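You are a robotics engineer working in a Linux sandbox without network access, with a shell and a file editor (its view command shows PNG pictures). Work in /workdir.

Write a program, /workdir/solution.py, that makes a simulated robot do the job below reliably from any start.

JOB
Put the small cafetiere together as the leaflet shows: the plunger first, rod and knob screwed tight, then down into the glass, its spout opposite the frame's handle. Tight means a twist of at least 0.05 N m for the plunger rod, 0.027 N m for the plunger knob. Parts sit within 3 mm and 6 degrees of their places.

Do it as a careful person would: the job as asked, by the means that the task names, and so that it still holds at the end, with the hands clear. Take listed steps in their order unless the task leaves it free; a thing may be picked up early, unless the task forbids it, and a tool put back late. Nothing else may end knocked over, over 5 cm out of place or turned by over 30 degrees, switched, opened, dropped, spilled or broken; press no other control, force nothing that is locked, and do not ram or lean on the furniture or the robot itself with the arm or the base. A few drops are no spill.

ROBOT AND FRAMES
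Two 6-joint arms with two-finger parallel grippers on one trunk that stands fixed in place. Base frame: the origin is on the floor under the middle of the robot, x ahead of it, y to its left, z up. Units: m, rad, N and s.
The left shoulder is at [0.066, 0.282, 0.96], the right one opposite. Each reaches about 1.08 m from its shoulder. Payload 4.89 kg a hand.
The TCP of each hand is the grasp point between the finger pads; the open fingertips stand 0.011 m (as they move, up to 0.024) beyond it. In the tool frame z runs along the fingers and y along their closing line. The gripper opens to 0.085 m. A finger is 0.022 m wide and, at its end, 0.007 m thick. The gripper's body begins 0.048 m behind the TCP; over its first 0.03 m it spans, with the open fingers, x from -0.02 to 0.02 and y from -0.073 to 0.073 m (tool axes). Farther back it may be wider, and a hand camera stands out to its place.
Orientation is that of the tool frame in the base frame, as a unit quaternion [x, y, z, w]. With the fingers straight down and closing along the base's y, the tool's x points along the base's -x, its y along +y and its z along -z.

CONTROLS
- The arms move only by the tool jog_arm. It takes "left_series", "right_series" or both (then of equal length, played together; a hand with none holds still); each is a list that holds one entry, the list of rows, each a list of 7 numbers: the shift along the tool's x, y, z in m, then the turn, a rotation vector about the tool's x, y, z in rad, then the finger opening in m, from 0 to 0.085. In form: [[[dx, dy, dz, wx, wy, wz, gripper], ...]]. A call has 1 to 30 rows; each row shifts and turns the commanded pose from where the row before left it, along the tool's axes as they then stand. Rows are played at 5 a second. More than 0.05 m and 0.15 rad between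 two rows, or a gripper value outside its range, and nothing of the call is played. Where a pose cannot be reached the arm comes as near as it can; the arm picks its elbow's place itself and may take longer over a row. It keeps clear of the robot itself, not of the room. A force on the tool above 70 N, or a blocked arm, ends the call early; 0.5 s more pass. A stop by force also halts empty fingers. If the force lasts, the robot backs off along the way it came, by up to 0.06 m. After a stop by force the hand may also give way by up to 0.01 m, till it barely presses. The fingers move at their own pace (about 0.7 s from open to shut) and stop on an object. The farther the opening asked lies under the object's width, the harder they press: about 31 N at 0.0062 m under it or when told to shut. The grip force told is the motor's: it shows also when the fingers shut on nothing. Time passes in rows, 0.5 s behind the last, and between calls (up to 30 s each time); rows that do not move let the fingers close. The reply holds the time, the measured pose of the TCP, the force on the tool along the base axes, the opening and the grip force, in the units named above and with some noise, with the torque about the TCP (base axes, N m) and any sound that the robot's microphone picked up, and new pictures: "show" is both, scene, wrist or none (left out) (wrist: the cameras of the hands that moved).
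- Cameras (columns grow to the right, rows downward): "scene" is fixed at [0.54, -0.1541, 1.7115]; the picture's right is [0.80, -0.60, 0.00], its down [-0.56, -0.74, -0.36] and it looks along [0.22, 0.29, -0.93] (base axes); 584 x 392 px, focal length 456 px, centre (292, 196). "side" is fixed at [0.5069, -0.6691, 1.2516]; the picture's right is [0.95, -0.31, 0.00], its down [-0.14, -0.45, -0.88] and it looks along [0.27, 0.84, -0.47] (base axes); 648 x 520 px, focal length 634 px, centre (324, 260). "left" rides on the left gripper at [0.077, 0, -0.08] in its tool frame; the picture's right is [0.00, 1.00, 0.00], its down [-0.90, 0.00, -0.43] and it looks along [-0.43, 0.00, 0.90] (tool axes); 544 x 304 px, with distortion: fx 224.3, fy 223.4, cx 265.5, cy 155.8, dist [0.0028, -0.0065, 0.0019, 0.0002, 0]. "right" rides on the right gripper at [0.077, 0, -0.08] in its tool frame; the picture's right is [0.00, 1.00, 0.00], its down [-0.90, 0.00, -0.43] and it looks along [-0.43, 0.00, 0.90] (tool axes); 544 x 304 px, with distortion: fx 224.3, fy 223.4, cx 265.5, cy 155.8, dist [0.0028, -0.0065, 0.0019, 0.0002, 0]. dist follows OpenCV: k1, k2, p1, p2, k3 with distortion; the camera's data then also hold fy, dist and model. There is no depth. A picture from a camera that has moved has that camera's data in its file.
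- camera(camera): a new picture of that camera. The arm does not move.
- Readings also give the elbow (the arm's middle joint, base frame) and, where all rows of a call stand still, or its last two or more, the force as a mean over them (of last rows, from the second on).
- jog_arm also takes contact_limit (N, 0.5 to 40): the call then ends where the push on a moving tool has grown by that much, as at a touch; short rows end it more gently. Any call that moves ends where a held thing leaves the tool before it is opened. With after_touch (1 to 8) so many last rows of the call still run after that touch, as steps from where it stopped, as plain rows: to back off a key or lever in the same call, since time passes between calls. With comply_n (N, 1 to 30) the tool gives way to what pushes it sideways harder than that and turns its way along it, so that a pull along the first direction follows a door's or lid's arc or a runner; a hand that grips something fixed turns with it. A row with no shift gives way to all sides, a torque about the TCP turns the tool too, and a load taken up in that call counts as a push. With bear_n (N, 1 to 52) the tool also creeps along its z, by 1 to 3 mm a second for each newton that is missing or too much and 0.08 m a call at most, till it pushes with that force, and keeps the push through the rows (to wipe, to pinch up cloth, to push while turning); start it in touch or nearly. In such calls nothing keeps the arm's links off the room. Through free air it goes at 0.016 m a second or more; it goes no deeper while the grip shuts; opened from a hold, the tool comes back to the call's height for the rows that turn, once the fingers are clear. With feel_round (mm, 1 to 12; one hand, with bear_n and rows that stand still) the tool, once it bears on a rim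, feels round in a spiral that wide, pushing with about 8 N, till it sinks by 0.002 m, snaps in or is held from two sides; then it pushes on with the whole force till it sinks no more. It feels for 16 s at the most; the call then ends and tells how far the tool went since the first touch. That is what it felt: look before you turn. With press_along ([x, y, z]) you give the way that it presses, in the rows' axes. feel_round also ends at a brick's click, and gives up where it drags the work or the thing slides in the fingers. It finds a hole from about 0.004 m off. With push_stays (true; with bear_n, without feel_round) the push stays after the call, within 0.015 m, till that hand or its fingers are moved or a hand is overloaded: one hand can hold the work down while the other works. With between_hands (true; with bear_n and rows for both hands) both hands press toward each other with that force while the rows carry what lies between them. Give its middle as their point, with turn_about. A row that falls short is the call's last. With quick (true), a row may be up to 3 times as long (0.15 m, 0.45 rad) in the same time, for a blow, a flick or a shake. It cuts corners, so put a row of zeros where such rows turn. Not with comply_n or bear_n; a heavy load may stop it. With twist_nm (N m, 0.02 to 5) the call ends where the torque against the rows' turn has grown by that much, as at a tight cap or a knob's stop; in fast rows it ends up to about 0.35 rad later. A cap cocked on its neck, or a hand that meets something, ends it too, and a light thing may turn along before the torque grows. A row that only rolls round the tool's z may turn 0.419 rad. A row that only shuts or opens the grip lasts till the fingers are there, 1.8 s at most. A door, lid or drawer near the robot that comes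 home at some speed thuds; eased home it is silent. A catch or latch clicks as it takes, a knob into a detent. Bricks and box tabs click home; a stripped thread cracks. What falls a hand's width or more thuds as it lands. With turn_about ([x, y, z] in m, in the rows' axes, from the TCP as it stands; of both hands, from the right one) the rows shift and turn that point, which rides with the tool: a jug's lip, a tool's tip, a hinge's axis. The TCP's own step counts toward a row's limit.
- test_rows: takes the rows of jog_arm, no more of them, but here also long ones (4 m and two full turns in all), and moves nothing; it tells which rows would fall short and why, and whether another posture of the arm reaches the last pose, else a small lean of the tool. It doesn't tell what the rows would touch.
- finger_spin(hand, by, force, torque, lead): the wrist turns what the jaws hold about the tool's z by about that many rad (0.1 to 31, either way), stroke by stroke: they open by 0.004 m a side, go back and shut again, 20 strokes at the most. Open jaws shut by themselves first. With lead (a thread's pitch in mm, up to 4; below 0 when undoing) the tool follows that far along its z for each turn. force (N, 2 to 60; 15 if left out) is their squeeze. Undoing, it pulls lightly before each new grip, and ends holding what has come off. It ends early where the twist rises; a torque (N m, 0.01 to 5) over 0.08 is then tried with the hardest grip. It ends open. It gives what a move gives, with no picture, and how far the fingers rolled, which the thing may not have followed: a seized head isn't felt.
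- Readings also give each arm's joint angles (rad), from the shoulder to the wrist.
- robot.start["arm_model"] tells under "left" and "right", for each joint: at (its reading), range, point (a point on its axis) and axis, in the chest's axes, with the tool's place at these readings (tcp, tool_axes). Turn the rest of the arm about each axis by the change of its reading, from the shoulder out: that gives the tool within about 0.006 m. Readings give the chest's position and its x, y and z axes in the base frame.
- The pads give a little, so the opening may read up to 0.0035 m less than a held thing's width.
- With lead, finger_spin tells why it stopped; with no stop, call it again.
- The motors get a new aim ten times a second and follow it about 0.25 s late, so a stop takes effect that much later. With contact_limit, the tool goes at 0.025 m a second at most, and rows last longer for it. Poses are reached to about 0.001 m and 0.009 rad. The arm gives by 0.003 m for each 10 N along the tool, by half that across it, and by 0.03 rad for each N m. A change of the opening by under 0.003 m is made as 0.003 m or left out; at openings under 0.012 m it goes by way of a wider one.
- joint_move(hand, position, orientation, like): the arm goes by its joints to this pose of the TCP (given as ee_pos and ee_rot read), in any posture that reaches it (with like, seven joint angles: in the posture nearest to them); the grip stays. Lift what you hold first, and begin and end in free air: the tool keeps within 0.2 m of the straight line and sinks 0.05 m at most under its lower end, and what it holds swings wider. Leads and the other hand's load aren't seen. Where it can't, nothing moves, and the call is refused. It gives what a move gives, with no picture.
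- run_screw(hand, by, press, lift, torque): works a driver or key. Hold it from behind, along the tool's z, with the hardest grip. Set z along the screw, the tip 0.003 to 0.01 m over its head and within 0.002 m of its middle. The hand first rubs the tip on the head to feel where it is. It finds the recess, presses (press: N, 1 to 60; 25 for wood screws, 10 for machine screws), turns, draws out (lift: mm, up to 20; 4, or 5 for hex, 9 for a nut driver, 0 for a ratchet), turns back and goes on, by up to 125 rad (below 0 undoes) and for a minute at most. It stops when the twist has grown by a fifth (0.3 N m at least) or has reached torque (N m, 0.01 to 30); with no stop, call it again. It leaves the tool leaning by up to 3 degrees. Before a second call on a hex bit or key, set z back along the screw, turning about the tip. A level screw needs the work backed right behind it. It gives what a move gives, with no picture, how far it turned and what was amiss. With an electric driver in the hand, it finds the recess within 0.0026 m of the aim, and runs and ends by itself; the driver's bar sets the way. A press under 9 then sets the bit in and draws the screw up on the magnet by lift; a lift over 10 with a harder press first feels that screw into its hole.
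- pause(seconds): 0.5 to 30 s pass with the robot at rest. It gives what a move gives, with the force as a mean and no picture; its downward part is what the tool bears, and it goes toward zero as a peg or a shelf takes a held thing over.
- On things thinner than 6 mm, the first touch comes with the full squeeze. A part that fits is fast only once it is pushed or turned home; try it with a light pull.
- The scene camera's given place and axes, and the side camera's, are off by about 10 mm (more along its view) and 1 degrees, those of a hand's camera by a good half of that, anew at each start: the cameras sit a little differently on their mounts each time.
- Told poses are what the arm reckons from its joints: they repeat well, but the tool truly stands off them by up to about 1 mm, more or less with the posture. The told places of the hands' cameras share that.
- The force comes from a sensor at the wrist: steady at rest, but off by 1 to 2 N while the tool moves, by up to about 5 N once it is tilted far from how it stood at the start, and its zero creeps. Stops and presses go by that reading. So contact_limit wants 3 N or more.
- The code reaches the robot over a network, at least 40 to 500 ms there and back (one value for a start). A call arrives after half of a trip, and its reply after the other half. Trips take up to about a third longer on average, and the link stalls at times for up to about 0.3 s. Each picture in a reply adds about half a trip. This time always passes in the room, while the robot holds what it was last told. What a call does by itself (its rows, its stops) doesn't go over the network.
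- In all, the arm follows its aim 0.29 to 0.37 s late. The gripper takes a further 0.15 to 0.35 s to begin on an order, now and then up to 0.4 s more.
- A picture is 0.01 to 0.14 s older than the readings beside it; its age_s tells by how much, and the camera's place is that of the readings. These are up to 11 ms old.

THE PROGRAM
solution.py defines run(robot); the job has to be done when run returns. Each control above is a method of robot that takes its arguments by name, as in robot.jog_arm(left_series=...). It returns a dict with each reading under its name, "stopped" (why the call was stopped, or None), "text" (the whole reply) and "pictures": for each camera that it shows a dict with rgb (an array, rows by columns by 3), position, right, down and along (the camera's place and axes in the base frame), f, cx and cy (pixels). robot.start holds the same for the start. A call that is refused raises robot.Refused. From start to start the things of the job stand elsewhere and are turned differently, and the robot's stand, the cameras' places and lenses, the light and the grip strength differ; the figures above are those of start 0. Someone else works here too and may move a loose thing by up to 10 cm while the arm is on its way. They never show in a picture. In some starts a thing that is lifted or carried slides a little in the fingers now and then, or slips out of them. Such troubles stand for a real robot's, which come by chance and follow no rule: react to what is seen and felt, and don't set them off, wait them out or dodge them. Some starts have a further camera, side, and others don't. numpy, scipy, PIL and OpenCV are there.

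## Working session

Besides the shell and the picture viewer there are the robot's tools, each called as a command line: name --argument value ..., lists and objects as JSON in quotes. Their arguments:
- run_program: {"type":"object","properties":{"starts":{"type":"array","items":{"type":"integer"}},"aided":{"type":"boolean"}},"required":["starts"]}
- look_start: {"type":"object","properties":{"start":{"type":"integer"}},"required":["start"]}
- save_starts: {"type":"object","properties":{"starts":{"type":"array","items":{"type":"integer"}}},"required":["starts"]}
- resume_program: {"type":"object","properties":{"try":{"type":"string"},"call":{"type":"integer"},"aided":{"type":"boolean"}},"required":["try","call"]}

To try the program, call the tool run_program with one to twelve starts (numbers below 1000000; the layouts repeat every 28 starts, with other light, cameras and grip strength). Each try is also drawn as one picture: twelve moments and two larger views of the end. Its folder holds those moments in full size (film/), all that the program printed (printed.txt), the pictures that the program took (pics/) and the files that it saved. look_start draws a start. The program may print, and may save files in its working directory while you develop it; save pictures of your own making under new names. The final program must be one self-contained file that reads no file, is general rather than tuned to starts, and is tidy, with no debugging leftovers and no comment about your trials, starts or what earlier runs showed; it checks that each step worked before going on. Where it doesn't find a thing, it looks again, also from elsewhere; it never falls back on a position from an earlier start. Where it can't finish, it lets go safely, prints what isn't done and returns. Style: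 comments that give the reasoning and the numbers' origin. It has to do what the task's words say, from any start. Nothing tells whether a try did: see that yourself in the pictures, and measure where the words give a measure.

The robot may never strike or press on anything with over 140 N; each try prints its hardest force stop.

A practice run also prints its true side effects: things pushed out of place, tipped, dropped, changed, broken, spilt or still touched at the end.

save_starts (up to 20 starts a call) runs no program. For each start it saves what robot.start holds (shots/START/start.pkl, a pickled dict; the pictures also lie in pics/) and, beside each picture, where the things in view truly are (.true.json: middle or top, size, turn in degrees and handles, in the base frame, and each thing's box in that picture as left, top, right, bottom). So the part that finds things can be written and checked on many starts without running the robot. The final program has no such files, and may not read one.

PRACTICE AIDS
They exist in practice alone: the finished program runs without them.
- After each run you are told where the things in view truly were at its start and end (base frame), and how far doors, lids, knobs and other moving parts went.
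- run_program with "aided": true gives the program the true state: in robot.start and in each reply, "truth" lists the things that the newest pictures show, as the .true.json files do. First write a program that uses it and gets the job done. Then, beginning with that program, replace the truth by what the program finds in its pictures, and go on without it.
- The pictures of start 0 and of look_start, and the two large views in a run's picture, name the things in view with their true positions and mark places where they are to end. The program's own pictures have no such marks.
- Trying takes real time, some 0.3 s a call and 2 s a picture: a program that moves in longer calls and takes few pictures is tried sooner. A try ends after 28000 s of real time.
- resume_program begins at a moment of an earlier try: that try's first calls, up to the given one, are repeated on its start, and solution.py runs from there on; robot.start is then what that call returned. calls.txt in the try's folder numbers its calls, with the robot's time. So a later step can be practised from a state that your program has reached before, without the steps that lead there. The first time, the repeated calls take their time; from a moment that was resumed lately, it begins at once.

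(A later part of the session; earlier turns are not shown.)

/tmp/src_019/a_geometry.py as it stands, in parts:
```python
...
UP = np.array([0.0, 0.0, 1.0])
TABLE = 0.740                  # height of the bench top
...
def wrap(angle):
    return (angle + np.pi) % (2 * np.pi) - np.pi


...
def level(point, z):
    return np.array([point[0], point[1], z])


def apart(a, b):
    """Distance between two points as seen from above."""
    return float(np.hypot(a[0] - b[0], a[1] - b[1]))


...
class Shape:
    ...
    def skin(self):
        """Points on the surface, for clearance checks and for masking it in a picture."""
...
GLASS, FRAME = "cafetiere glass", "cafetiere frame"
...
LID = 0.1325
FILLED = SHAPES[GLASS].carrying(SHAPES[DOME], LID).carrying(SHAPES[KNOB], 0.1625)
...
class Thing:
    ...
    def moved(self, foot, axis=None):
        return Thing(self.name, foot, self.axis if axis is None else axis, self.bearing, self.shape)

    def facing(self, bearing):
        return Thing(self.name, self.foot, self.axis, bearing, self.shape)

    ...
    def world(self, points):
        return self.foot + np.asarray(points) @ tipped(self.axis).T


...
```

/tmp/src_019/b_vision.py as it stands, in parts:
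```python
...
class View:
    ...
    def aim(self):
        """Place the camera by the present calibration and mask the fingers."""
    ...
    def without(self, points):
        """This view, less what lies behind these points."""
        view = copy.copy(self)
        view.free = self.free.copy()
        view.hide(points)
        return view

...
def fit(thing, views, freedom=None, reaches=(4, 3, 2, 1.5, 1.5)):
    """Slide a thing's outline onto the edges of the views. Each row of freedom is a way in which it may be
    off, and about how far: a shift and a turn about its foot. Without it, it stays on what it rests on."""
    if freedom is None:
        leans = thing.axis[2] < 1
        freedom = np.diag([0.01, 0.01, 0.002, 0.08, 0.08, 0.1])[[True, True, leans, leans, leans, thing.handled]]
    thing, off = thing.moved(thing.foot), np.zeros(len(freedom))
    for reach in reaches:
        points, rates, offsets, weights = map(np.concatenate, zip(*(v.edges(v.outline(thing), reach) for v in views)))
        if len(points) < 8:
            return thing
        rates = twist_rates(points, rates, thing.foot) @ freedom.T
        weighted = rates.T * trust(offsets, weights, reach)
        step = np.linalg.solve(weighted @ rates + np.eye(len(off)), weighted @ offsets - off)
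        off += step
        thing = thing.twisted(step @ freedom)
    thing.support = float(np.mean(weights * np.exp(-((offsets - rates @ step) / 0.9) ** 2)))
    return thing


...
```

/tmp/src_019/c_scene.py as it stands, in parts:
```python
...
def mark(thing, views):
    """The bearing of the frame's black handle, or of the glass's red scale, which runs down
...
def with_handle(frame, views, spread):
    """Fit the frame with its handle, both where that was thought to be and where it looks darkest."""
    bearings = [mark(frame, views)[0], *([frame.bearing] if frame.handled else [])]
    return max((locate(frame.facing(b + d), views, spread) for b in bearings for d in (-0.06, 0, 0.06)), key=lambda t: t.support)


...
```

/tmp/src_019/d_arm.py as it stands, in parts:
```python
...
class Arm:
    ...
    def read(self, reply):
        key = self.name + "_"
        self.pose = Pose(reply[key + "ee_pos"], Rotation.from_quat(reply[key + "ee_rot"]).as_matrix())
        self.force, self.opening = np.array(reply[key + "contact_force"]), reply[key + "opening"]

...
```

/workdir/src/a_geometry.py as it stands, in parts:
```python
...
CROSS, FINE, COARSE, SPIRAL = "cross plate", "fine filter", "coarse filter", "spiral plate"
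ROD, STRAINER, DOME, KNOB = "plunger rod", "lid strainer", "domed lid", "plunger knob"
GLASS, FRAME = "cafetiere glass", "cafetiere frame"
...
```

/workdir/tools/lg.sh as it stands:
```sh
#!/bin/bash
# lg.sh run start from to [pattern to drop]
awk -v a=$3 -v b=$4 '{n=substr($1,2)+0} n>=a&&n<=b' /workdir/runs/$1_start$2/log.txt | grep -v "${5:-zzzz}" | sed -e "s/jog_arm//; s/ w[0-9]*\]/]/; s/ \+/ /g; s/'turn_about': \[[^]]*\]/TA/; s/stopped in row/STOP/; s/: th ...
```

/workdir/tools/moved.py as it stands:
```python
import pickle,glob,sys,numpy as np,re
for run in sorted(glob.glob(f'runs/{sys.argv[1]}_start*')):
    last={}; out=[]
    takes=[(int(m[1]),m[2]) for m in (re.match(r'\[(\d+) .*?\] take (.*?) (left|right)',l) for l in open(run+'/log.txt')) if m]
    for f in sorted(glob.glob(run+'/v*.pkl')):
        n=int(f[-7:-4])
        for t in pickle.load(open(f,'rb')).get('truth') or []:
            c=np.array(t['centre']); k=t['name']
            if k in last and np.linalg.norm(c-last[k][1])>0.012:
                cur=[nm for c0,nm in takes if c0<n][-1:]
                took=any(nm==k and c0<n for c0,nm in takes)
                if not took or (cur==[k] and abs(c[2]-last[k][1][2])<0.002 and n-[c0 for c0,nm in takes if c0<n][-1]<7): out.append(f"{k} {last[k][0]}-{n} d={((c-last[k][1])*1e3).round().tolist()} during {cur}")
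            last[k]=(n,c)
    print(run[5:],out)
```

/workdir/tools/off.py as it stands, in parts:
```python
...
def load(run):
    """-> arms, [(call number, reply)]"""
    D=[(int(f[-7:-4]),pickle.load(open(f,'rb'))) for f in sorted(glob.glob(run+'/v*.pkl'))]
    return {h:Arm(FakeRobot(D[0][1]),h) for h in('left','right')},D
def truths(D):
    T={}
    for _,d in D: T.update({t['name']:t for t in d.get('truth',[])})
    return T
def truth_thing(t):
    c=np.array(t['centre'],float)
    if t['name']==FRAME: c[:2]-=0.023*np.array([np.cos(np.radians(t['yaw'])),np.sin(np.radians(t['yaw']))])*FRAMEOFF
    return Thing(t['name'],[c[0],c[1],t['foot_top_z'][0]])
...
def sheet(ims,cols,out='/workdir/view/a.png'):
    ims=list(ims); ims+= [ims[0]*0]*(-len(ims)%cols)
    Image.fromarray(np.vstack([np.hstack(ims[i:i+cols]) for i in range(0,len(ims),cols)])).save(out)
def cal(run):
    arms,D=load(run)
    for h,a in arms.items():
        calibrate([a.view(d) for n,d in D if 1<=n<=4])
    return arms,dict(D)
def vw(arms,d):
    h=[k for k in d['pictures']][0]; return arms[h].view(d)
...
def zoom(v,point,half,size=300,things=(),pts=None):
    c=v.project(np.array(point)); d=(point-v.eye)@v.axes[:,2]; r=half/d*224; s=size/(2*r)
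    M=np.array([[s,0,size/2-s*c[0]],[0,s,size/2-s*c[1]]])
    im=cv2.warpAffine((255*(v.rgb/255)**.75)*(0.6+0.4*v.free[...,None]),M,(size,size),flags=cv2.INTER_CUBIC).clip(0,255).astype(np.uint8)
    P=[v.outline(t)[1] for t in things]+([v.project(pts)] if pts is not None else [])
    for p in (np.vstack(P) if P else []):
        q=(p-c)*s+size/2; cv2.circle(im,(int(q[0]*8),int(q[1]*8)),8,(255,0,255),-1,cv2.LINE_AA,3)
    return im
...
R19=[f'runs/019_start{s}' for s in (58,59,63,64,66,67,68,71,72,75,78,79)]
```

View /workdir/view/a.png

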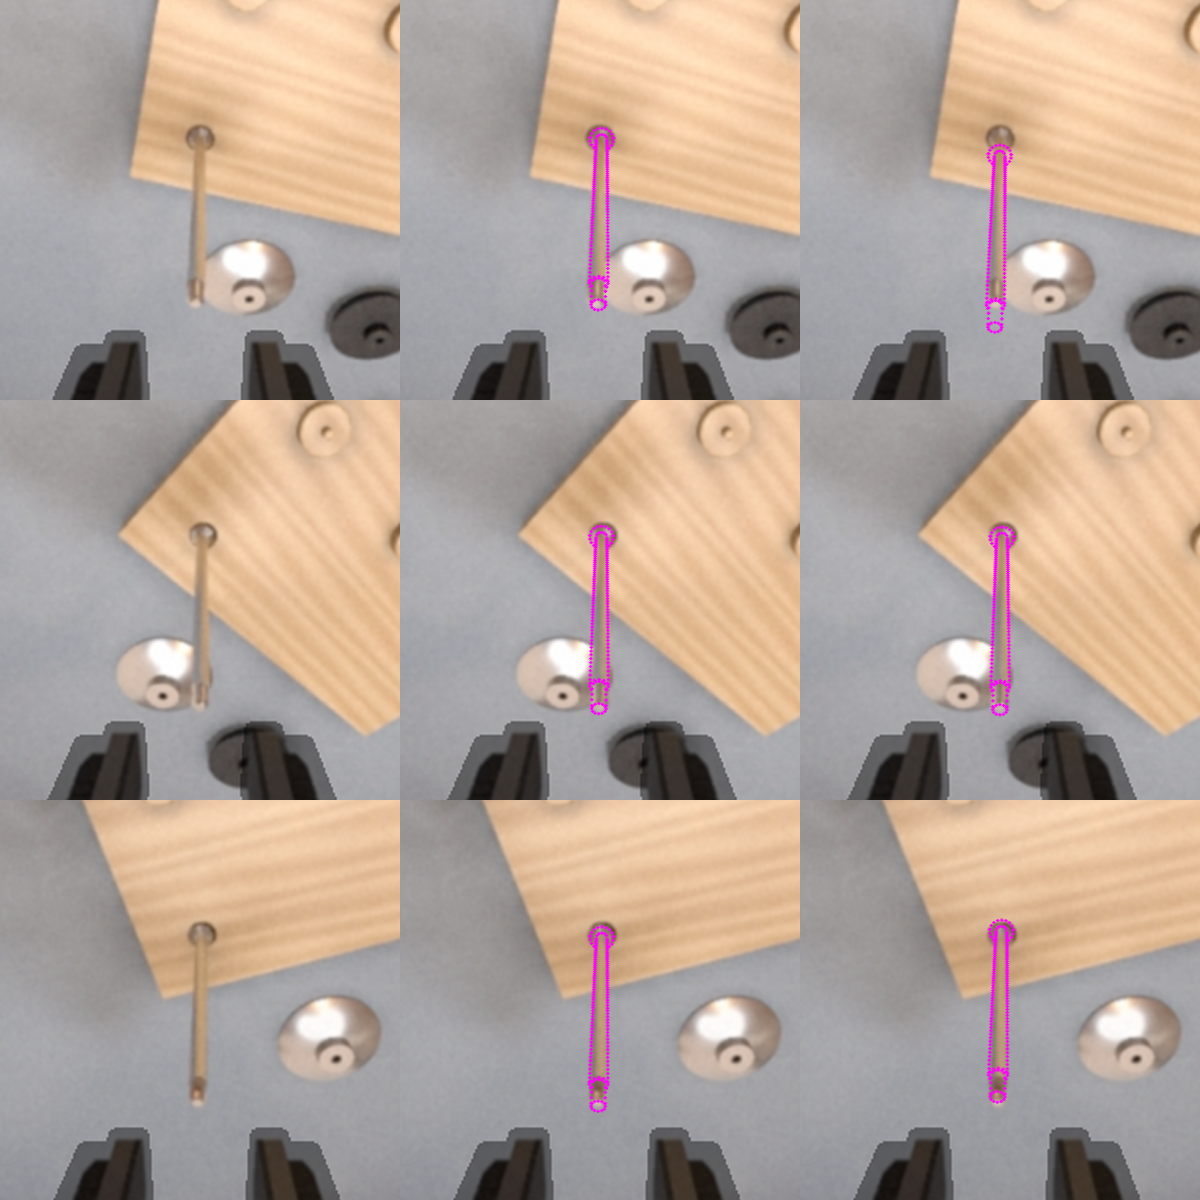

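```bash
cd /workdir && W=170 tools/lg.sh 019 59 138 169 "neighbour\|  jog_arm\|survey\|bearing" | grep -v "^\[1[23][0-9] "; echo ---67; W=170 tools/lg.sh 019 67 318 385 "neighbour\|  jog_arm\|stroke"; echo; grep -h "survey" runs/019_*/log.txt | grep -o "plunger ro\[[^]]*\]" | sed 's/plunger ro//' | tr -d '[]' | awk '{e=sqrt($1*$1+$2*$2); printf "%.1f ", e}'
```

```text
[141 t273] look rod moved [-0.3 -0.3 0. ] sup 0.43 share 1.0 err [5.3 4.9 0. ]
[147 t283] held err [5.1 5.4 0.8]
[147 t283] inhand rod 0.54 [-2.4 -2.9 0.7] 0.028 err [5.1 5.4 0.8] tilt 0 op 0.0056
[150 t289] inhand rod 0.57 [-3. -3.5 0.2] 0.003 err [5.6 5.6 1. ] tilt 0 op 0.0056
[150 t289] look cross plate moved [ 0.4 -0.3 0. ] sup 0.46 share 0.96 err [-0.3 -0.4 0. ]
[152 t293] inhand rod 0.51 [-3.7 -3.8 0.5] 0.017 err [5.7 5.2 0.7] tilt 0 op 0.0056
[152 t293] look cross plate moved [-0.4 0.1 0. ] sup 0.7 share 1.0 err [-0.7 -0.3 0. ]
[158 t304] peck [0 0] sunk -0.8 True
[162 t310] peck [1.1 0. ] sunk -0.9 True
[166 t316] peck [0.6 1. ] sunk -0.8 True
[169 t321] peck [-0.5 1. ] sunk 8.2 False
[169 t321] TROUBLE the rod went down beside its thread
---67
[320 t719] drift [ 1. -0.6 5.3] [ 0.002 -0.002 0.291]
[320 t719] tight knob 10.5 -120.0 -176.0 -172.0
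[323 t724] look cross plate moved [ 2.9 -3.1 0. ] sup 0.45 share 1.0 err [-1.8 -1.1 0. ]
[328 t737] survey [] cross plae[-1.4 -1.1 0. ]0.38 cafetieref[-2.1 -1.5 0. ]0.32 cafetiereg[-0.9 -1.2 0. ]0.32
[328 t737] bearing glass 31.1 0.57 was 30.9 true 31.0 [-0.9 -1.2 0. ]
[328 t737] bearing frame 183.8 0.73 was 183.0 true 184.0 [-2. -1.5 0. ]
[328 t737] STEP lower the into the glass
[328 t737] take cross plate left pitch -0.0 [345. 345.]
[331 t750] look cross plate moved [ 0.5 -0.1 0. ] sup 0.43 share 1.0 err [-0.9 -1.2 0. ]
[333 t752] look cross plate moved [-0.7 0.4 0. ] sup 0.45 share 1.0 err [-1.5 -0.8 0. ]
[339 t761] held err [-2.2 -0.5 0.1]
[339 t761] inhand cross plate 0.46 [ 0.1 -1.1 -1.1] 0.005 err [-2.2 -0.5 0.1] tilt 0 op 0.024
[342 t766] inhand cross plate 0.46 [ 0.7 -1.3 -2. ] 0.003 err [-1.9 -0.8 0.6] tilt 0 op 0.024
[342 t766] look glass moved [ 0.5 -0.1 0. ] sup 0.19 share 1.0 err [-0.4 -1.3 0. ]
[342 t766] TROUBLE the glass is not where it was
[350 t788] survey [] cross plae[-0.7 -0.9 0. ]0.35 cafetieref[-1.9 -1.3 0. ]0.31 cafetiereg[-0.9 -1.4 0. ]0.31
[350 t788] bearing glass 30.5 0.57 was 31.1 true 31.0 [-0.9 -1.4 0. ]
[350 t788] bearing frame 184.0 0.73 was 183.8 true 184.0 [-1.7 -1.3 0. ]
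[350 t788] STEP lower the into the glass
[350 t788] take cross plate left pitch -0.0 [ 15. 345.]
[353 t801] look cross plate moved [0.3 0.1 0. ] sup 0.39 share 1.0 err [-0.4 -0.8 0. ]
[355 t804] look cross plate moved [-0.5 -0.1 0. ] sup 0.44 share 1.0 err [-0.9 -0.9 0. ]
[361 t812] held err [-0.7 -1.4 0.3]
[361 t812] inhand cross plate 0.45 [-0.3 -0.4 -1.4] 0.011 err [-0.7 -1.4 0.3] tilt 0 op 0.0243
[364 t817] inhand cross plate 0.45 [ 0.2 -0.2 -2. ] 0.009 err [-1.5 -1. 0.2] tilt 1 op 0.0243
[364 t817] look glass moved [0.3 0.3 0. ] sup 0.2 share 1.0 err [-0.7 -1.1 0. ]
[364 t817] TROUBLE the glass is not where it was
[372 t839] survey [] cross plae[-0.6 0.1 0. ]0.37 cafetieref[-2. -1.3 0. ]0.31 cafetiereg[-0.8 -1.3 0. ]0.32
[372 t839] bearing glass 30.7 0.57 was 30.5 true 31.0 [-0.8 -1.3 0. ]
[372 t839] bearing frame 184.0 0.74 was 184.0 true 184.0 [-1.2 -1.4 0. ]
[372 t839] STEP lower the into the glass
[372 t839] take cross plate left pitch -0.0 [315. 315.]
[375 t853] look cross plate moved [-0.8 -0.7 0. ] sup 0.45 share 1.0 err [-1.4 -0.7 0. ]
[377 t856] look cross plate moved [0.1 0.3 0. ] sup 0.44 share 1.0 err [-1.3 -0.4 0. ]
[383 t864] held err [-1.5 -0.8 0.3]
[383 t864] inhand cross plate 0.47 [-0.5 0.1 -1.1] 0.006 err [-1.5 -0.8 0.3] tilt 0 op 0.024
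```

```bash
cd /workdir && W=200 tools/lg.sh 019 71 214 246 "neighbour" | cut -c1-230; echo ...; W=150 tools/lg.sh 019 71 385 540 "neighbour\|  jog_arm\|peck"
```

```text
[214 t476] r n7 p[0.7074, 0.0899, 0.9635] F[-1.8, 0.1, -0.5] Tz-0.1 op0.04 
[215 t478] PIC r n1 p[0.7075, 0.09, 0.9628] F[-1.7, 0.0, -0.2] Tz-0.08 op0.04 
[215 t478] look cross plate moved [ 1.2 -0. 0. ] sup 0.4 share 1.0 err [-0.7 -2.3 0. ]
[215 t478] sits lid strainer 0.46
[215 t478] STEP put the domed lid on
[215 t478] take domed lid right pitch 0.55 [30. 30.]
[216 t480] r n5 p[0.6611, -0.0826, 0.947] F[-2.2, 0.7, -0.5] Tz-0.14 op0.0429 
[217 t481] PIC r n1 p[0.6612, -0.0827, 0.947] F[-2.1, 0.5, -0.5] Tz-0.12 op0.0429 
[217 t481] look domed lid moved [0.4 0.1 0. ] sup 0.65 share 1.0 err [-1.3 -1.6 0. ]
[218 t484] r n7 p[0.6884, -0.0677, 0.8039] F[-1.9, 0.5, 0.2] Tz-0.08 op0.0429 
[219 t485] PIC r n1 p[0.6884, -0.0678, 0.804] F[-1.6, 0.4, 0.5] Tz-0.06 op0.0429 
[219 t485] look domed lid moved [0.2 0.1 0. ] sup 0.42 share 1.0 err [-1.1 -1.6 0. ]
[220 t486] r n2 p[0.6883, -0.0678, 0.8039] F[-1.9, 0.4, 0.1] Tz-0.08 op0.0429 
[221 t488] {CL: 7} r n5 p[0.6887, -0.0678, 0.7845] F[-1.9, 0.3, 0.1] Tz-0.09 op0.0429 
[222 t490] r n2 p[0.688, -0.0685, 0.7814] F[-1.8, 0.1, -0.2] Tz-0.08 op0.0429 
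[223 t492] r n1 p[0.6879, -0.0684, 0.7815] F[-1.9, 0.4, 0.0] Tz-0.11 op0.024 
[224 t493] PIC r n1 p[0.6879, -0.0684, 0.7815] F[-2.3, 0.0, 0.0] Tz-0.1 op0.024 
[224 t493] held err [-1.5 -2.1 -0.4]
[224 t493] inhand domed lid 0.5 [ 1.9 1.1 -1. ] -0.002 err [-1.5 -2.1 -0.4] tilt 0 op 0.024
[225 t495] r n4 p[0.6879, -0.0684, 0.8018] F[-2.1, 0.6, -0.8] Tz-0.13 op0.0 STOP 4 (right hand): the held thing left the tool; the commanded pose is now the measured one 
[225 t495] TROUBLE the right hand did not get where it was sent (STOP 4 (right hand): the held thing left the tool; the commanded pose is now the measured one)
[226 t499] r n17 p[0.4295, -0.4595, 1.0795] F[-0.4, 0.2, -0.1] Tz-0.01 op0.0 
[227 t503] PIC l n14 p[0.6989, 0.3505, 0.9999] F[0.3, -0.4, -0.8] Tz-0.02 op0.0851 r n14 p[0.6981, -0.0196, 0.9968] F[-0.7, 0.1, -0.1] Tz-0.01 op0.0851 q7 0.379 
[228 t506] PIC l n8 p[0.6993, 0.1503, 0.9993] F[-0.2, 0.2, -0.1] Tz-0.02 op0.0605 r n8 p[0.699, -0.2502, 0.998] F[-0.9, 0.3, 0.3] Tz-0.01 op0.0601 q7 0.052 
[229 t508] PIC l n7 p[0.8491, 0.1506, 0.9987] F[-0.2, 0.0, -0.6] Tz-0.03 op0.0205 r n7 p[0.8489, -0.2497, 0.9985] F[-1.1, 0.1, 0.4] Tz-0.02 op0.02 q7 0.044 
[230 t511] PIC l n8 p[0.8486, 0.3509, 0.999] F[-0.5, -0.5, -0.5] Tz-0.03 op0.0405 r n8 p[0.808, -0.0197, 0.9969] F[-0.5, 0.1, 0.2] Tz0.0 op0.04 q7 0.33 
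[230 t511] survey [] cross plae[-0.6 -2.1 0. ]0.34 cafetieref[-2.4 -1.6 0. ]0.30 ko[ 0.2 -1.1 0. ]0.60 domed lid[-1.3 -1.9 0. ]0.47 cafetiereg[-0.1 -0.7 0. ]0.33
[230 t511] bearing glass 206.2 0.74 was 206.3 true 208.0 [-0.1 -0.7 0. ]
[230 t511] bearing frame 333.7 0.54 was 333.7 true 334.0 [-0.4 -1.2 0. ]
[230 t511] STEP put the domed lid on
[230 t511] take domed lid right pitch 0.55 [ 0. 15.]
[231 t523] l n11 p[0.429, 0.3303, 1.08] F[0.7, 0.2, -0.7] Tz-0.04 op0.0405 
[232 t525] r n6 p[0.6521, -0.0616, 0.9453] F[-0.8, 0.1, -0.1] Tz-0.03 op0.0431 
[233 t526] PIC r n1 p[0.6523, -0.0614, 0.9453] F[-1.0, 0.3, 0.0] Tz-0.04 op0.0431 
[233 t526] look domed lid moved [-0.1 0.4 0. ] sup 0.68 share 1.0 err [-1.4 -1.6 0. ]
[234 t528] r n7 p[0.6839, -0.0605, 0.8038] F[-1.5, 0.0, -0.2] Tz-0.01 op0.0431 
[235 t530] PIC r n1 p[0.6839, -0.0605, 0.804] F[-1.6, 0.2, -0.3] Tz-0.04 op0.0431 
[235 t530] look domed lid moved [0.8 0.5 0. ] sup 0.46 share 1.0 err [-0.6 -1. 0. ]
[236 t531] r n2 p[0.6845, -0.0596, 0.8039] F[-1.5, 0.2, 0.0] Tz-0.01 op0.0431 
[237 t532] r n2 p[0.6851, -0.0605, 0.8039] F[-1.5, 0.1, -0.1] Tz0.0 op0.0431 
[238 t534] {CL: 7} r n5 p[0.6851, -0.0604, 0.7834] F[-1.8, 0.0, 0.5] Tz-0.01 op0.0431 
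[239 t536] r n2 p[0.6841, -0.0598, 0.7824] F[-1.5, -0.2, 0.3] Tz0.0 op0.0431 
[240 t537] r n1 p[0.6841, -0.0598, 0.7825] F[-1.4, 0.3, 0.0] Tz-0.04 op0.0229 
[241 t538] PIC r n1 p[0.6841, -0.0599, 0.7825] F[-1.6, 0.1, 0.2] Tz-0.01 op0.0229 
[241 t538] held err [-1.5 -0.8 0.6]
[241 t538] inhand domed lid 0.5 [ 1.7 0.2 -1.8] 0.002 err [-1.5 -0.8 0.6] tilt 0 op 0.0229
[242 t540] r n4 p[0.6844, -0.0597, 0.8023] F[-1.9, 0.2, -1.2] Tz-0.05 op0.0229 
[243 t544] r n11 p[0.692, 0.1476, 0.9709] F[-1.7, -0.4, -0.2] Tz-0.03 op0.0229 
[244 t545] PIC r n1 p[0.6922, 0.1473, 0.9709] F[-1.5, -0.2, -0.6] Tz-0.04 op0.0229 
[244 t545] inhand domed lid 0.54 [ 1.5 0.6 -1.6] -0.007 err [-1.1 -1.1 1.1] tilt 1 op 0.0229
[244 t545] look cross plate moved [-0.4 0.5 0. ] sup 0.39 share 0.95 err [-1. -1.7 0. ]
[245 t547] r n4 p[0.6915, 0.1462, 0.971] F[-1.7, 0.1, -0.3] Tz-0.04 op0.0229 
[246 t548] PIC r n1 p[0.6915, 0.1462, 0.9709] F[-1.8, 0.1, -0.4] Tz-0.05 op0.0229 
[246 t548] inhand domed lid 0.53 [ 1.2 0.5 -1.5] -0.002 err [-1. -0.9 1.1] tilt 0 op 0.0229
[246 t548] look cross plate moved [ 0.3 -0.3 0. ] sup 0.4 share 0.95 err [-0.7 -2. 0. ]
...
[387 t922] look glass moved [ 0.4 -1.4 0. ] sup 0.32 share 0.64 err [ 0.4 -1.9 0. ]
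[389 t925] look glass moved [ 0.4 -1.3 0. ] sup 0.32 share 0.64 err [ 0.4 -1.8 0. ]
[395 t940] held err [ 1.2 -0.5 0.3]
[395 t940] inhand glass 0.4 [0. 2.2 1.3] -0.019 err [ 1.2 -0.5 0.3] tilt 0 op 0.0675
[398 t946] inhand glass 0.33 [0.7 0.6 0.6] 0.007 err [-0. -0.4 0.6] tilt 1 op 0.0675
[398 t946] look frame moved [0. 0. 0.] sup 0.0 share 0.0 err [-0. -1.1 0.7]
[398 t946] TROUBLE the frame is not where it was
[406 t976] survey [] cafetiereg[0.8 0.1 0. ]0.44 cafetieref[ 1. -1.4 0. ]0.34
[406 t976] bearing glass 205.4 0.85 was 208.1 true 208.0 [0.8 0.1 0. ]
[406 t976] bearing frame 333.4 0.53 was 333.9 true 334.0 [-0.2 -0.9 0. ]
[406 t976] STEP set the glass into the frame, spout opposite the handle
[413 t1001] look frame moved [ 0.1 -0.2 0.7] sup 0.51 share 1.0 err [-0.1 -1.1 0.7]
[413 t1001] bearing frame 333.7 0.6 was 333.6 true 334.0 [-0.1 -1.1 0.8]
[420 t1022] look glass moved [ 0.1 -0. 0. ] sup 0.44 share 0.96 err [0.9 0.1 0. ]
[420 t1022] bearing glass 207.9 0.75 was 205.4 true 208.0 [0.9 0.1 0. ]
[420 t1022] glass miss -54.2 False
[420 t1022] take glass right pitch 1.15 [90. 30.]
[423 t1032] look glass moved [ 0.2 -1.6 0. ] sup 0.29 share 0.64 err [ 1.1 -1.5 0. ]
[425 t1035] look glass moved [ 0.3 -1.5 0. ] sup 0.29 share 0.64 err [ 1.2 -1.4 0. ]
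[431 t1050] held err [ 0.7 -0.7 0.2]
[431 t1050] inhand glass 0.38 [-0. -0.3 0.5] 0.011 err [ 0.7 -0.7 0.2] tilt 0 op 0.0675
[434 t1056] inhand glass 0.55 [-1. -0.2 0.3] 0.0 err [ 0.3 -0.1 0.5] tilt 0 op 0.0675
[434 t1056] look frame moved [-3.3 -0.9 -0.6] sup 0.44 share 0.49 err [-3.4 -2. 0.2]
[436 t1059] inhand glass 0.55 [-1. -0.3 0.3] 0.001 err [ 0.6 -0. 0.6] tilt 0 op 0.0675
[436 t1059] look frame moved [-8.6 -2.9 1.5] sup 0.38 share 0.52 err [-8.7 -4. 2.3]
[436 t1059] bearing frame 336.6 0.52 was 335.1 true 334.0 [-14.2 -5.7 4.2]
[510 t1191] TROUBLE the glass does not go on
[514 t1209] drift [ 3.2 -0.5 2. ] [ 0.006 0.002 -0.006]
[518 t1222] survey [] cafetiereg[0.6 0.2 0. ]0.40 cafetieref[-2.1 -1.6 0. ]0.29
[518 t1222] bearing glass 204.2 0.85 was 207.9 true 207.0 [0.6 0.2 0. ]
[518 t1222] bearing frame 333.7 0.55 was None true 334.0 [-0.3 -1.1 0. ]
[518 t1222] STEP set the glass into the frame, spout opposite the handle
[525 t1246] look frame moved [-0.1 0.2 0.9] sup 0.5 share 1.0 err [-0.4 -1. 0.9]
[525 t1246] bearing frame 333.7 0.6 was 333.9 true 334.0 [-0.4 -0.8 1. ]
[532 t1267] look glass moved [ 0. -0.1 0. ] sup 0.43 share 0.96 err [0.6 0.1 0. ]
[532 t1267] bearing glass 206.7 0.75 was 204.2 true 207.0 [0.6 0.1 0. ]
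[532 t1267] glass miss -53.0 False
[532 t1267] take glass right pitch 1.15 [90. 30.]
[535 t1277] look glass moved [ 0.3 -1.6 0. ] sup 0.29 share 0.65 err [ 0.9 -1.4 0. ]
[537 t1280] look glass moved [ 0.1 -1.3 0. ] sup 0.29 share 0.64 err [ 0.8 -1.1 0. ]
```

```bash
cd /workdir && for s in 79 63; do echo == $s; awk '/STEP set the glass/{f=1} f' runs/019_start$s/log.txt | grep "bearing\|miss\|take\|sank" | sed 's/cafetiere //; s/ w[0-9]*\]/]/; s/  */ /g' | cut -c1-110; done; echo; grep -h -B1 "TROUBLE.*not where" runs/01[89]_*/log.txt | grep "look\|neigh" | cut -c1-130; python tools/moved.py 018 | grep -v "\[\]"; grep -h "inhand domed" runs/01[789]_*/log.txt | awk '{print $NF}' | sort | uniq -c | tr '\n' ' '
```

```text
== 79
[342 t776] bearing frame 246.6 0.49 was 246.5 true 246.0 [-0.5 -1.3 -0.8]
[349 t796] bearing glass 313.4 0.21 was 317.3 true 319.0 [-0.8 -0.3 0. ]
[349 t796] glass miss 113.1 False
[349 t796] take glass left pitch 0.95 [285. 45.]
[371 t845] sank to -0.1 err [-0.5 -0.3 -0.1]
[378 t864] bearing glass 75.7 0.5 was 66.6 true 73.0 [ 1. -0.8 0. ]
[378 t864] bearing frame 243.6 0.52 was 246.6 true 246.0 [ 2.7 -0.9 -1.1]
[378 t864] glass miss -12.1 True
[378 t864] take glass left pitch 0.95 [30. 15.]
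[392 t894] sank to 0.4 err [0.4 0.7 0.4]
[399 t913] bearing glass 61.5 0.57 was 63.6 true 60.0 [ 0.6 -0.5 0. ]
[399 t913] bearing frame 242.9 0.51 was 243.6 true 245.0 [ 1.6 -2.6 -0.8]
[399 t913] glass miss 1.4 True
[404 t929] bearing glass 63.3 0.18 was 61.5 true 60.0 [ 0.4 -0.3 0. ]
[404 t929] bearing frame 243.2 0.74 was 242.9 true 245.0 [ 1.2 -2.7 -1.1]
== 63
[333 t814] bearing frame 290.9 0.59 was 289.9 true 291.0 [ 0.2 -0.3 1.1]
[340 t836] bearing glass 226.3 0.69 was 224.8 true 224.0 [ 1. -0. 0.]
[340 t836] glass miss -115.4 False
[340 t836] take glass left pitch 0.95 [75. 0.]
[362 t893] sank to 0.3 err [0.2 0.6 0.3]
[369 t914] bearing glass 135.0 0.51 was 136.3 true 135.0 [2. 0.6 0. ]
[369 t914] bearing frame 291.9 0.62 was 290.9 true 291.0 [ 0. -0.1 0.8]
[369 t914] glass miss -23.0 True
[369 t914] take glass right pitch 0.95 [75. 45.]
[384 t951] sank to 0.9 err [1.3 1.9 0.9]
[392 t976] bearing glass 106.5 0.27 was 111.9 true 110.0 [1.1 0.9 0. ]
[392 t976] bearing frame 291.7 0.65 was 291.9 true 290.0 [-1.5 -0.1 1.7]
[392 t976] glass miss 5.1 True
[392 t976] take glass left pitch 0.95 [270. 270.]
[406 t1006] sank to 0.3 err [0.8 2.2 0.3]
[414 t1029] bearing glass 117.1 0.31 was 111.7 true 116.0 [-0. 0.7 0. ]
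[414 t1029] bearing frame 292.2 0.63 was 291.7 true 291.0 [-1.7 -0.2 0.8]
[414 t1029] glass miss -4.9 True
[414 t1029] take glass left pitch 0.95 [345. 345.]
[428 t1061] sank to -0.0 err [ 0.4 -0.4 -0. ]
[435 t1082] bearing glass 113.4 0.34 was 112.2 true 111.0 [1.4 1. 0. ]
[435 t1082] bearing frame 292.8 0.64 was 292.2 true 291.0 [-1.5 -0.7 0.4]
[435 t1082] glass miss -0.6 True
[440 t1099] bearing glass 114.0 0.45 was 113.4 true 111.0 [2.3 2.2 0. ]
[440 t1099] bearing frame 292.1 0.6 was 292.8 true 291.0 [ 0.5 -0.6 1.4]

[21 t76 w260] look cross plate moved [-0.7  1.5  0. ] sup 0.01 share 1.0 err [23.5 61.9  0. ]
[215 t580 w2337] look cross plate moved [-1.4 -1.6  0. ] sup 0.27 share 1.0 err [3.6 3.8 0. ]
[323 t750 w3824] look cafetiere frame moved [ 2.3 -1.5  0. ] sup 0.27 share 0.86 err [-1.2 -1.5  0. ]
[157 t314 w1170] look cross plate moved [ 0.1 -5.2  0. ] sup 0.23 share 1.0 err [-2.9 -1.7  0. ]
[164 t347 w1536]       neighbour cafetiere frame 1.0 0.13
[297 t704 w3536] look cafetiere frame moved [-0.9 -0.4  0. ] sup 0.25 share 1.0 err [-2.4 -2.2  0. ]
[305 t729 w3611] look cafetiere frame moved [-0.7 -1.5  0. ] sup 0.26 share 1.0 err [-2.  -1.5  0. ]
[313 t755 w3690] look cafetiere frame moved [-1.1 -2.6  0. ] sup 0.24 share 1.0 err [-2.1 -2.5  0. ]
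[321 t780 w3761] look cafetiere frame moved [ 0.8 -1.5  0. ] sup 0.25 share 1.0 err [-0.4 -1.3  0. ]
[329 t804 w3825] look cafetiere frame moved [-0.7  0.9  0. ] sup 0.25 share 1.0 err [-2.1 -0.3  0. ]
[178 t366 w1620] look lid strainer moved [ 2.  -2.8  0. ] sup 0.11 share 1.0 err [-0.1  3.6  0. ]
[188 t398 w1714] look lid strainer moved [ 2.1 -3.   0. ] sup 0.15 share 1.0 err [0.2 3.3 0. ]
[196 t425 w1816] look lid strainer moved [-0.7  5.2  0. ] sup 0.28 share 1.0 err [-1.8  6.6  0. ]
[204 t452 w1910] look lid strainer moved [-0.7  5.   0. ] sup 0.28 share 1.0 err [-1.6  6.3  0. ]
[212 t481 w2005] look lid strainer moved [-0.7  5.   0. ] sup 0.28 share 1.0 err [-2.   6.2  0. ]
[265 t582 w3041] look lid strainer moved [1.7 2.  0. ] sup 0.04 share 1.0 err [-10.9 -26.6   0. ]
[9 t29 w214] look cross plate moved [ 2.1 -2.2  0. ] sup 0.01 share 0.82 err [54.7 45.4  0. ]
[9 t33 w246] look cross plate moved [-1.9  2.2  0. ] sup 0.01 share 0.8 err [ 59.7 -45.6   0. ]
[342 t766 w4036] look cafetiere glass moved [ 0.5 -0.1  0. ] sup 0.19 share 1.0 err [-0.4 -1.3  0. ]
[364 t817 w4292] look cafetiere glass moved [0.3 0.3 0. ] sup 0.2 share 1.0 err [-0.7 -1.1  0. ]
[398 t946 w4739] look cafetiere frame moved [0. 0. 0.] sup 0.0 share 0.0 err [-0.  -1.1  0.7]
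[223 t470 w2779] look domed lid moved [2.7 1.2 0. ] sup 0.02 share 1.0 err [ 8.3 89.9  0. ]
018_start29 ["cross plate 19-21 d=[-23.0, -61.0, 0.0] during ['cross plate']"]
018_start46 ["cafetiere frame 137-162 d=[30.0, 40.0, 0.0] during ['plunger rod']"]
      6 0.022      23 0.0224       3 0.0226       1 0.0228       3 0.0229       3 0.0231       3 0.0234       3 0.0236       6 0.0237       4 0.024       6 0.0241 
```

```bash
cd /workdir && export OMP_NUM_THREADS=1 && sed -i 's/leans = thing.axis\[2\] < 1$/leans = thing.axis[2] < 1 - 1e-6/' src/b_vision.py && grep -n "leans = " src/b_vision.py && cat > dev/x2.py <<'E'
exec(open('/workdir/tools/off.py').read())
# gather the circles' views
out=[]
for r in R19:
    arms,D=cal(r); lines=open(r+'/log.txt').read().split('STEP set the glass',1)[1].splitlines(); pics=[]
    for l in lines:
        m=re.match(r'\[(\d+) ',l); n=int(m[1])
        if "'show'" in l: pics.append(n)
        if '] survey' in l: pics=[]
        if '] look' in l:
            if len(pics)>=2:
                T=truths([(k,x) for k,x in D.items() if k<=n]); name=GLASS if 'glass' in l else FRAME
                out.append(dict(run=r[-2:],n=n,name=name,T=T,views=[vw(arms,D[k]) for k in pics[-3:]],framed=T[GLASS]['foot_top_z'][0]>.745))
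            pics=[]
        if 'held err' in l: pics=[]
for o in out:
    for v in o['views']: v.rgb=v.rgb.astype(np.float16); v.gx=v.gy=v.slope=v.free=None
pickle.dump(out,open('/tmp/circles.pkl','wb')); print(len(out))
E
python dev/x2.py && cat > dev/x3.py <<'E'
exec(open('/workdir/tools/off.py').read())
C=pickle.load(open('/tmp/circles.pkl','rb'))
def wake(v):
    v.rgb=v.rgb.astype(np.float32); v.gx,v.gy=(cv2.Scharr(v.rgb,cv2.CV_32F,*d,scale=1/32) for d in((1,0),(0,1))); v.slope=np.sqrt((v.gx**2+v.gy**2).mean(axis=2)); v.aim()
for c in C:
    for v in c['views']: wake(v)
    g=truth_thing(c['T'][GLASS]); g.shape=FILLED; g.bearing=np.radians(c['T'][GLASS]['yaw']+180); c['g']=g
    f=truth_thing(c['T'][FRAME]); f.bearing=np.radians(c['T'][FRAME]['yaw']); c['f']=f
def nolid(v,g):
    s=FILLED.skin(); return v.without(g.world(s[s[:,2]>=LID]))
deg=lambda a:np.degrees(wrap(a))
if __name__=='__main__':
  ims=[]
  for c in C:
    if c['name']!=GLASS: continue
    g=c['g']; o=[]
    for v in c['views']:
        e=fit(g,[v]); b,cl=mark(e,[nolid(v,e)]); side=deg(np.arctan2(*(v.eye-g.foot)[1::-1])-g.bearing)
        o.append(f'{side:5.0f} r{apart(v.eye,g.foot)*1e3:3.0f} e{apart(e.foot,g.foot)*1e3:.1f} '+(f'{deg(b-g.bearing):5.1f}/{cl:.2f}' if cl>.1 else '    -     '))
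        if c['run'] in('79','63') and abs(side)<70: ims.append(zoom(v,g.foot+.08*UP,.075,400))
    e=fit(g,c['views']); b,cl=mark(e,[nolid(v,e) for v in c['views']])
    print(c['run'],'F' if c['framed'] else ' ',f'{deg(b-g.bearing):5.1f}/{cl:.2f} |',' | '.join(o))
  sheet(ims[:9],3)
E
python dev/x3.py
```

```text
132:        leans = thing.axis[2] < 1 - 1e-6Traceback (most recent call last):
  File "/workdir/dev/x2.py", line 7, in <module>
    m=re.match(r'\[(\d+) ',l); n=int(m[1])
                                     ~^^^
TypeError: 'NoneType' object is not subscriptable
python3.13: can't open file '/workdir/dev/x3.py': [Errno 2] No such file or directory
```

View /workdir/view/a.png

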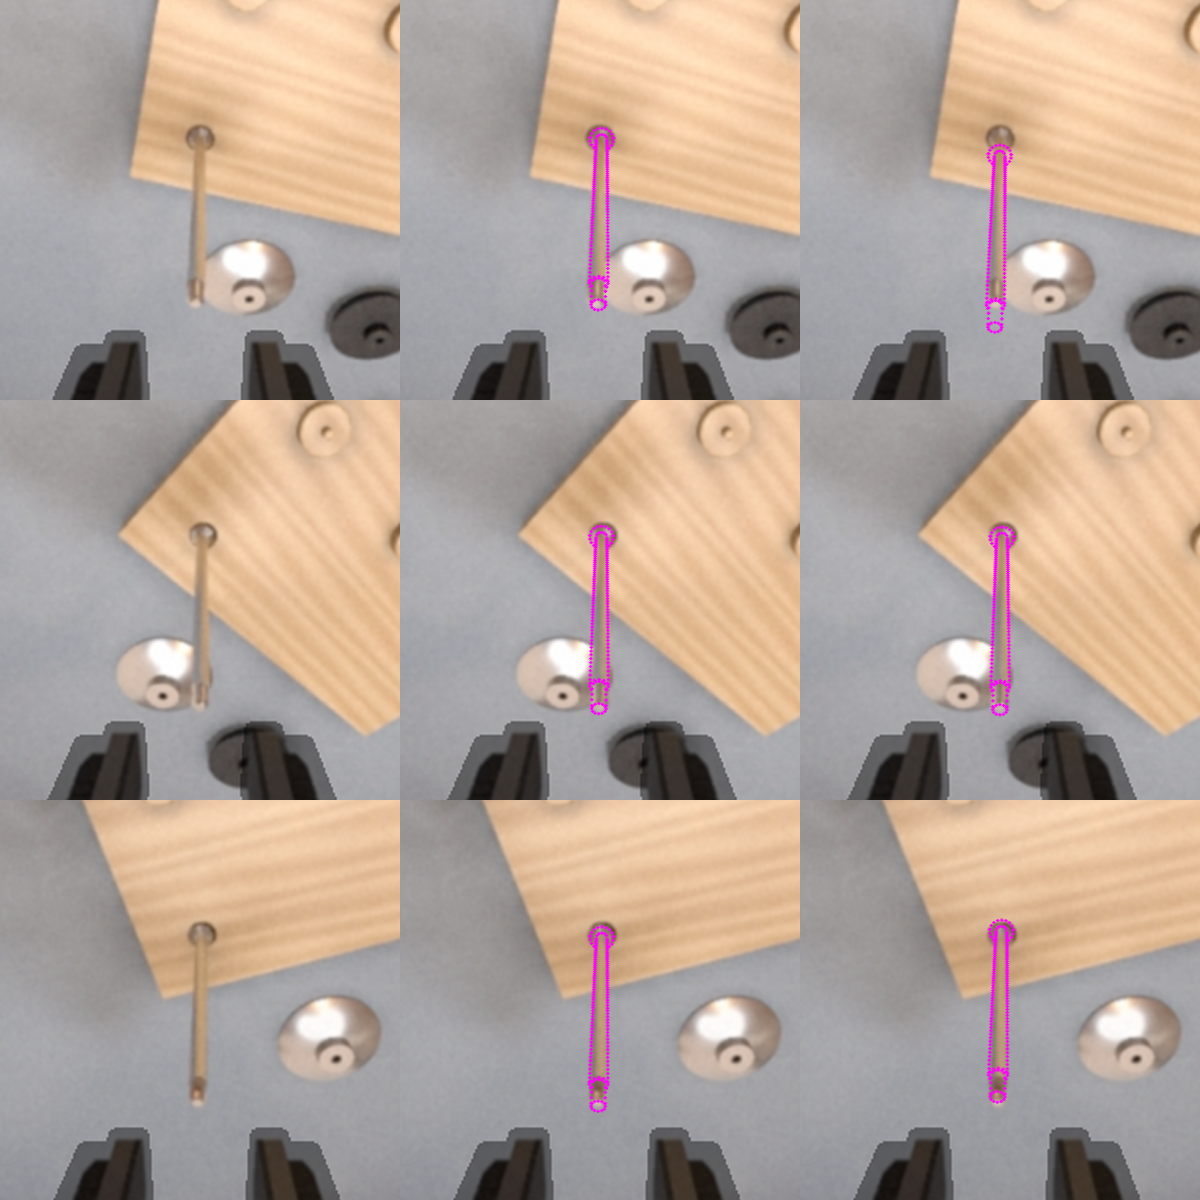

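```bash
cd /workdir && export OMP_NUM_THREADS=1 && sed -i "s/,1)\[1\].splitlines(); pics/,1)[1].splitlines()[1:]; pics/" dev/x2.py && python dev/x2.py; cat > dev/x3.py <<'E'
exec(open('/workdir/tools/off.py').read())
C=pickle.load(open('/tmp/circles.pkl','rb'))
def wake(v):
    v.rgb=v.rgb.astype(np.float32); v.gx,v.gy=(cv2.Scharr(v.rgb,cv2.CV_32F,*d,scale=1/32) for d in((1,0),(0,1))); v.slope=np.sqrt((v.gx**2+v.gy**2).mean(axis=2)); v.aim()
for c in C:
    for v in c['views']: wake(v)
    g=truth_thing(c['T'][GLASS]); g.shape=FILLED; g.bearing=np.radians(c['T'][GLASS]['yaw']+180); c['g']=g
    f=truth_thing(c['T'][FRAME]); f.bearing=np.radians(c['T'][FRAME]['yaw']); c['f']=f
def nolid(v,g):
    s=FILLED.skin(); return v.without(g.world(s[s[:,2]>=LID]))
deg=lambda a:np.degrees(wrap(a))
if __name__=='__main__':
  ims=[]
  for c in C:
    if c['name']!=GLASS: continue
    g=c['g']; o=[]
    for v in c['views']:
        e=fit(g,[v]); b,cl=mark(e,[nolid(v,e)]); side=deg(np.arctan2(*(v.eye-g.foot)[1::-1])-g.bearing)
        o.append(f'{side:4.0f} r{apart(v.eye,g.foot)*1e3:3.0f} e{apart(e.foot,g.foot)*1e3:.1f} '+(f'{deg(b-g.bearing):5.1f}/{cl:.2f}' if cl>.1 else '-'))
        if c['run'] in('79','63') and abs(side)<70: ims.append(zoom(v,g.foot+.08*UP,.075,400))
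    e=fit(g,c['views']); b,cl=mark(e,[nolid(v,e) for v in c['views']])
    print(c['run'],'F' if c['framed'] else ' ',f'{deg(b-g.bearing):5.1f}/{cl:.2f} |',' | '.join(o))
  sheet(ims[:6],3)
E
python dev/x3.py
```

```text
44
58     0.1/0.54 |  171 r115 e0.5 - |   55 r122 e0.7  -0.3/0.80 |  -63 r122 e0.4  -7.2/0.39
58 F   1.0/0.43 |  162 r118 e0.5 - |   47 r123 e0.4 -52.4/0.58 |  -71 r119 e1.4  20.4/0.16
59     1.3/0.68 |  -40 r116 e0.2   1.2/0.92 | -159 r116 e0.3 - |   83 r116 e0.4 -
59 F  -1.4/0.46 |   29 r116 e0.7  -1.3/0.60 |  -88 r116 e0.7 - |  154 r115 e0.5 -170.5/0.11
63     2.9/0.69 |   86 r113 e1.1 - |  -35 r112 e0.4   2.7/0.91 | -154 r115 e0.3 -
63 F  -0.2/0.49 |  161 r113 e1.0 - |   40 r113 e0.6  -1.0/0.61 |  -78 r113 e0.7 -
63 F  -2.9/0.30 | -174 r114 e1.1 - |   66 r112 e0.9 -29.0/0.34 |  -53 r115 e0.5  42.7/0.67
63 F   1.1/0.33 |  179 r111 e1.0 - |   59 r114 e1.1 -32.8/0.70 |  -58 r115 e0.4  35.6/0.67
63 F   0.7/0.34 | -176 r113 e1.4 - |   65 r113 e0.6 -23.4/0.51 |  -54 r115 e0.6  39.4/0.63
64     1.6/0.76 |  131 r102 e0.5 - |   26 r120 e0.4   0.4/0.94 |  -85 r113 e0.9 -
64 F   2.0/0.54 |  141 r117 e0.8 - |   23 r119 e0.5   1.5/0.66 |  -96 r120 e0.6 -
66    -2.7/0.87 |  152 r111 e0.8 - |   32 r112 e0.9  -3.0/0.93
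66 F   0.8/0.56 |   21 r111 e0.6   0.6/0.68 |  -98 r113 e0.9 - |  144 r113 e1.2 -
67     1.4/0.81 | -109 r121 e0.6 - |  133 r123 e0.5 - |   15 r120 e1.0   0.3/0.94
67 F   0.2/0.21 |  -67 r121 e0.7  24.7/0.21 |  175 r123 e0.7 - |   56 r120 e0.4 -39.2/0.50
68     1.1/0.65 |   52 r118 e0.5  -0.4/0.87 |  -66 r119 e0.5  -7.0/0.31 |  176 r120 e0.2 -
68 F   1.0/0.59 |   87 r 92 e0.4 - |   -2 r120 e0.5   1.0/0.72 |  -96 r111 e0.4 -
71     0.4/0.75 |   92 r117 e0.4   3.4/0.15 |  -26 r116 e0.7   0.2/0.94 | -144 r116 e0.4 -
71    -0.4/0.75 |   93 r117 e0.7   0.5/0.17 |  -26 r116 e0.9  -0.3/0.94 | -145 r117 e0.4 -82.1/0.11
71    -0.4/0.75 |   94 r117 e0.6   5.0/0.16 |  -25 r116 e0.7  -0.4/0.94 | -143 r117 e0.3 -78.0/0.10
71 F   1.4/0.62 |  102 r 93 e0.1 - |   18 r120 e0.7   0.5/0.69 |  -70 r107 e0.2  17.9/0.21
72     0.3/0.56 |  172 r115 e0.3 - |   53 r116 e0.5  -1.0/0.76 |  -64 r115 e0.6  -6.2/0.32
72 F  -0.5/0.40 |  146 r 96 e1.1 - |   41 r115 e0.9  -1.9/0.51 |  -65 r110 e0.9  23.2/0.16
75     0.5/0.85 |  -12 r109 e0.5   1.1/0.95 | -131 r110 e0.4 - |  110 r111 e0.5 -
75 F  14.9/0.03 | -134 r 88 e0.5 - |  167 r149 e0.4 - |  101 r119 e0.2 -
78    -0.4/0.86 |  118 r109 e0.3 - |    2 r108 e0.4  -0.3/0.95 | -118 r106 e0.6 -
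78 F  -1.4/0.38 |   37 r 85 e0.7  -0.9/0.45 |  -61 r108 e0.7  30.4/0.61 | -162 r101 e0.9 -
79    -6.0/0.23 |  -63 r 91 e0.3  17.5/0.33 | -139 r136 e0.7 - |  139 r114 e0.8 -
79 F   1.8/0.50 | -166 r 95 e0.3 - |   99 r119 e1.1 - |    1 r110 e0.7   1.9/0.60
79 F   1.1/0.57 | -153 r 92 e0.6 - |  112 r118 e0.6 - |   14 r111 e0.6   1.4/0.66
```

```bash
cd /workdir && export OMP_NUM_THREADS=1 && cat > dev/x4.py <<'E'
__name__='x'; exec(open('/workdir/dev/x3.py').read())
ims=[]
for c in C:
    if c['name']==GLASS and not c['framed']: continue
    f=c['f']; o=[]
    for v in c['views']:
        side=deg(np.arctan2(*(v.eye-f.foot)[1::-1])-f.bearing)
        if abs(side)>70: continue
        if c['framed']:
            g=fit(c['g'],[v]); w=nolid(v,g); s=f.moved(level(g.foot,TABLE))
        else: w=v; s=f
        e=with_handle(s.facing(f.bearing+.03),[w],0.003); m=mark(e,[w])
        k=max((fit(s.facing(f.bearing+d),[w],np.diag([.0005,.0005,0,0,0,.1])[[0,1,5]]) for d in(-.06,0,.06)),key=lambda t:t.support)
        o.append(f'{side:4.0f} r{apart(v.eye,f.foot)*1e3:3.0f} e{apart(e.foot,f.foot)*1e3:.1f} {deg(e.bearing-f.bearing):4.1f} s{e.support:.2f} mk{deg(m[0]-f.bearing):4.1f}/{m[1]:.2f} k{deg(k.bearing-f.bearing):4.1f}')
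        if c['run'] in('79','63') and c['framed']: ims.append(zoom(v,f.foot+.08*UP,.085,400,[e]))
    print(c['run'],'F' if c['framed'] else ' ',' | '.join(o))
sheet(ims[:3]+ims[-3:],3)
E
python dev/x4.py
```

```text
58    -17 r117 e1.3  1.0 s0.40 mk 0.9/0.66 k 0.6
58 F  -20 r118 e1.6 -0.2 s0.40 mk-0.8/0.70 k-0.1
59    -27 r117 e1.2  0.9 s0.41 mk-4.1/0.86 k 0.3
59 F  -26 r115 e1.0  0.9 s0.32 mk-5.0/0.86 k 0.2
63      5 r113 e1.7 -1.3 s0.36 mk 0.8/0.65 k 0.2
63 F    5 r114 e2.6 -1.2 s0.37 mk 0.3/0.67 k-0.2
63 F    5 r113 e0.9  1.2 s0.37 mk 2.4/0.73 k 0.9
63 F    4 r111 e1.9 -1.6 s0.40 mk-0.2/0.67 k 0.2
63 F    4 r115 e2.9 -1.6 s0.36 mk-0.6/0.67 k 0.4
64    -40 r119 e1.7 -0.1 s0.41 mk-1.3/0.54 k 0.1
64 F  -41 r117 e0.5  0.3 s0.44 mk-2.6/0.61 k-1.2
66    -34 r112 e0.9  0.2 s0.54 mk-4.6/0.83 k 0.3
66 F  -34 r112 e1.5  0.4 s0.49 mk-5.2/0.83 k 0.0
67     -5 r123 e2.8 -0.5 s0.35 mk-3.7/0.82 k 0.9
67 F   -5 r124 e0.3  0.9 s0.24 mk-1.6/0.88 k 1.2
68   
68 F 
71   
71   
71   
71 F 
72    -33 r 98 e1.6  0.9 s0.28 mk-2.7/0.69 k 0.3
72 F  -33 r 96 e2.7 -1.3 s0.31 mk-4.5/0.69 k-1.0
75     45 r 87 e0.9  0.0 s0.59 mk 3.7/0.77 k-0.3 |  -14 r149 e0.7 -0.3 s0.53 mk-2.4/0.88 k-0.3
75 F   46 r 87 e0.5  0.0 s0.61 mk 3.5/0.84 k 0.0 |  -13 r150 e0.5 -0.0 s0.38 mk-5.2/0.90 k-0.0
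78     20 r102 e0.9 -0.1 s0.52 mk 4.3/0.84 k 0.0
78 F   20 r102 e1.3 -0.0 s0.39 mk 4.2/0.88 k 0.4
79     22 r 95 e0.5  0.5 s0.32 mk 3.0/0.69 k 0.5
79 F   21 r 95 e2.6 -1.8 s0.32 mk 0.4/0.73 k 0.2
79 F   22 r 92 e2.6 -2.3 s0.35 mk-0.2/0.71 k-1.5
```

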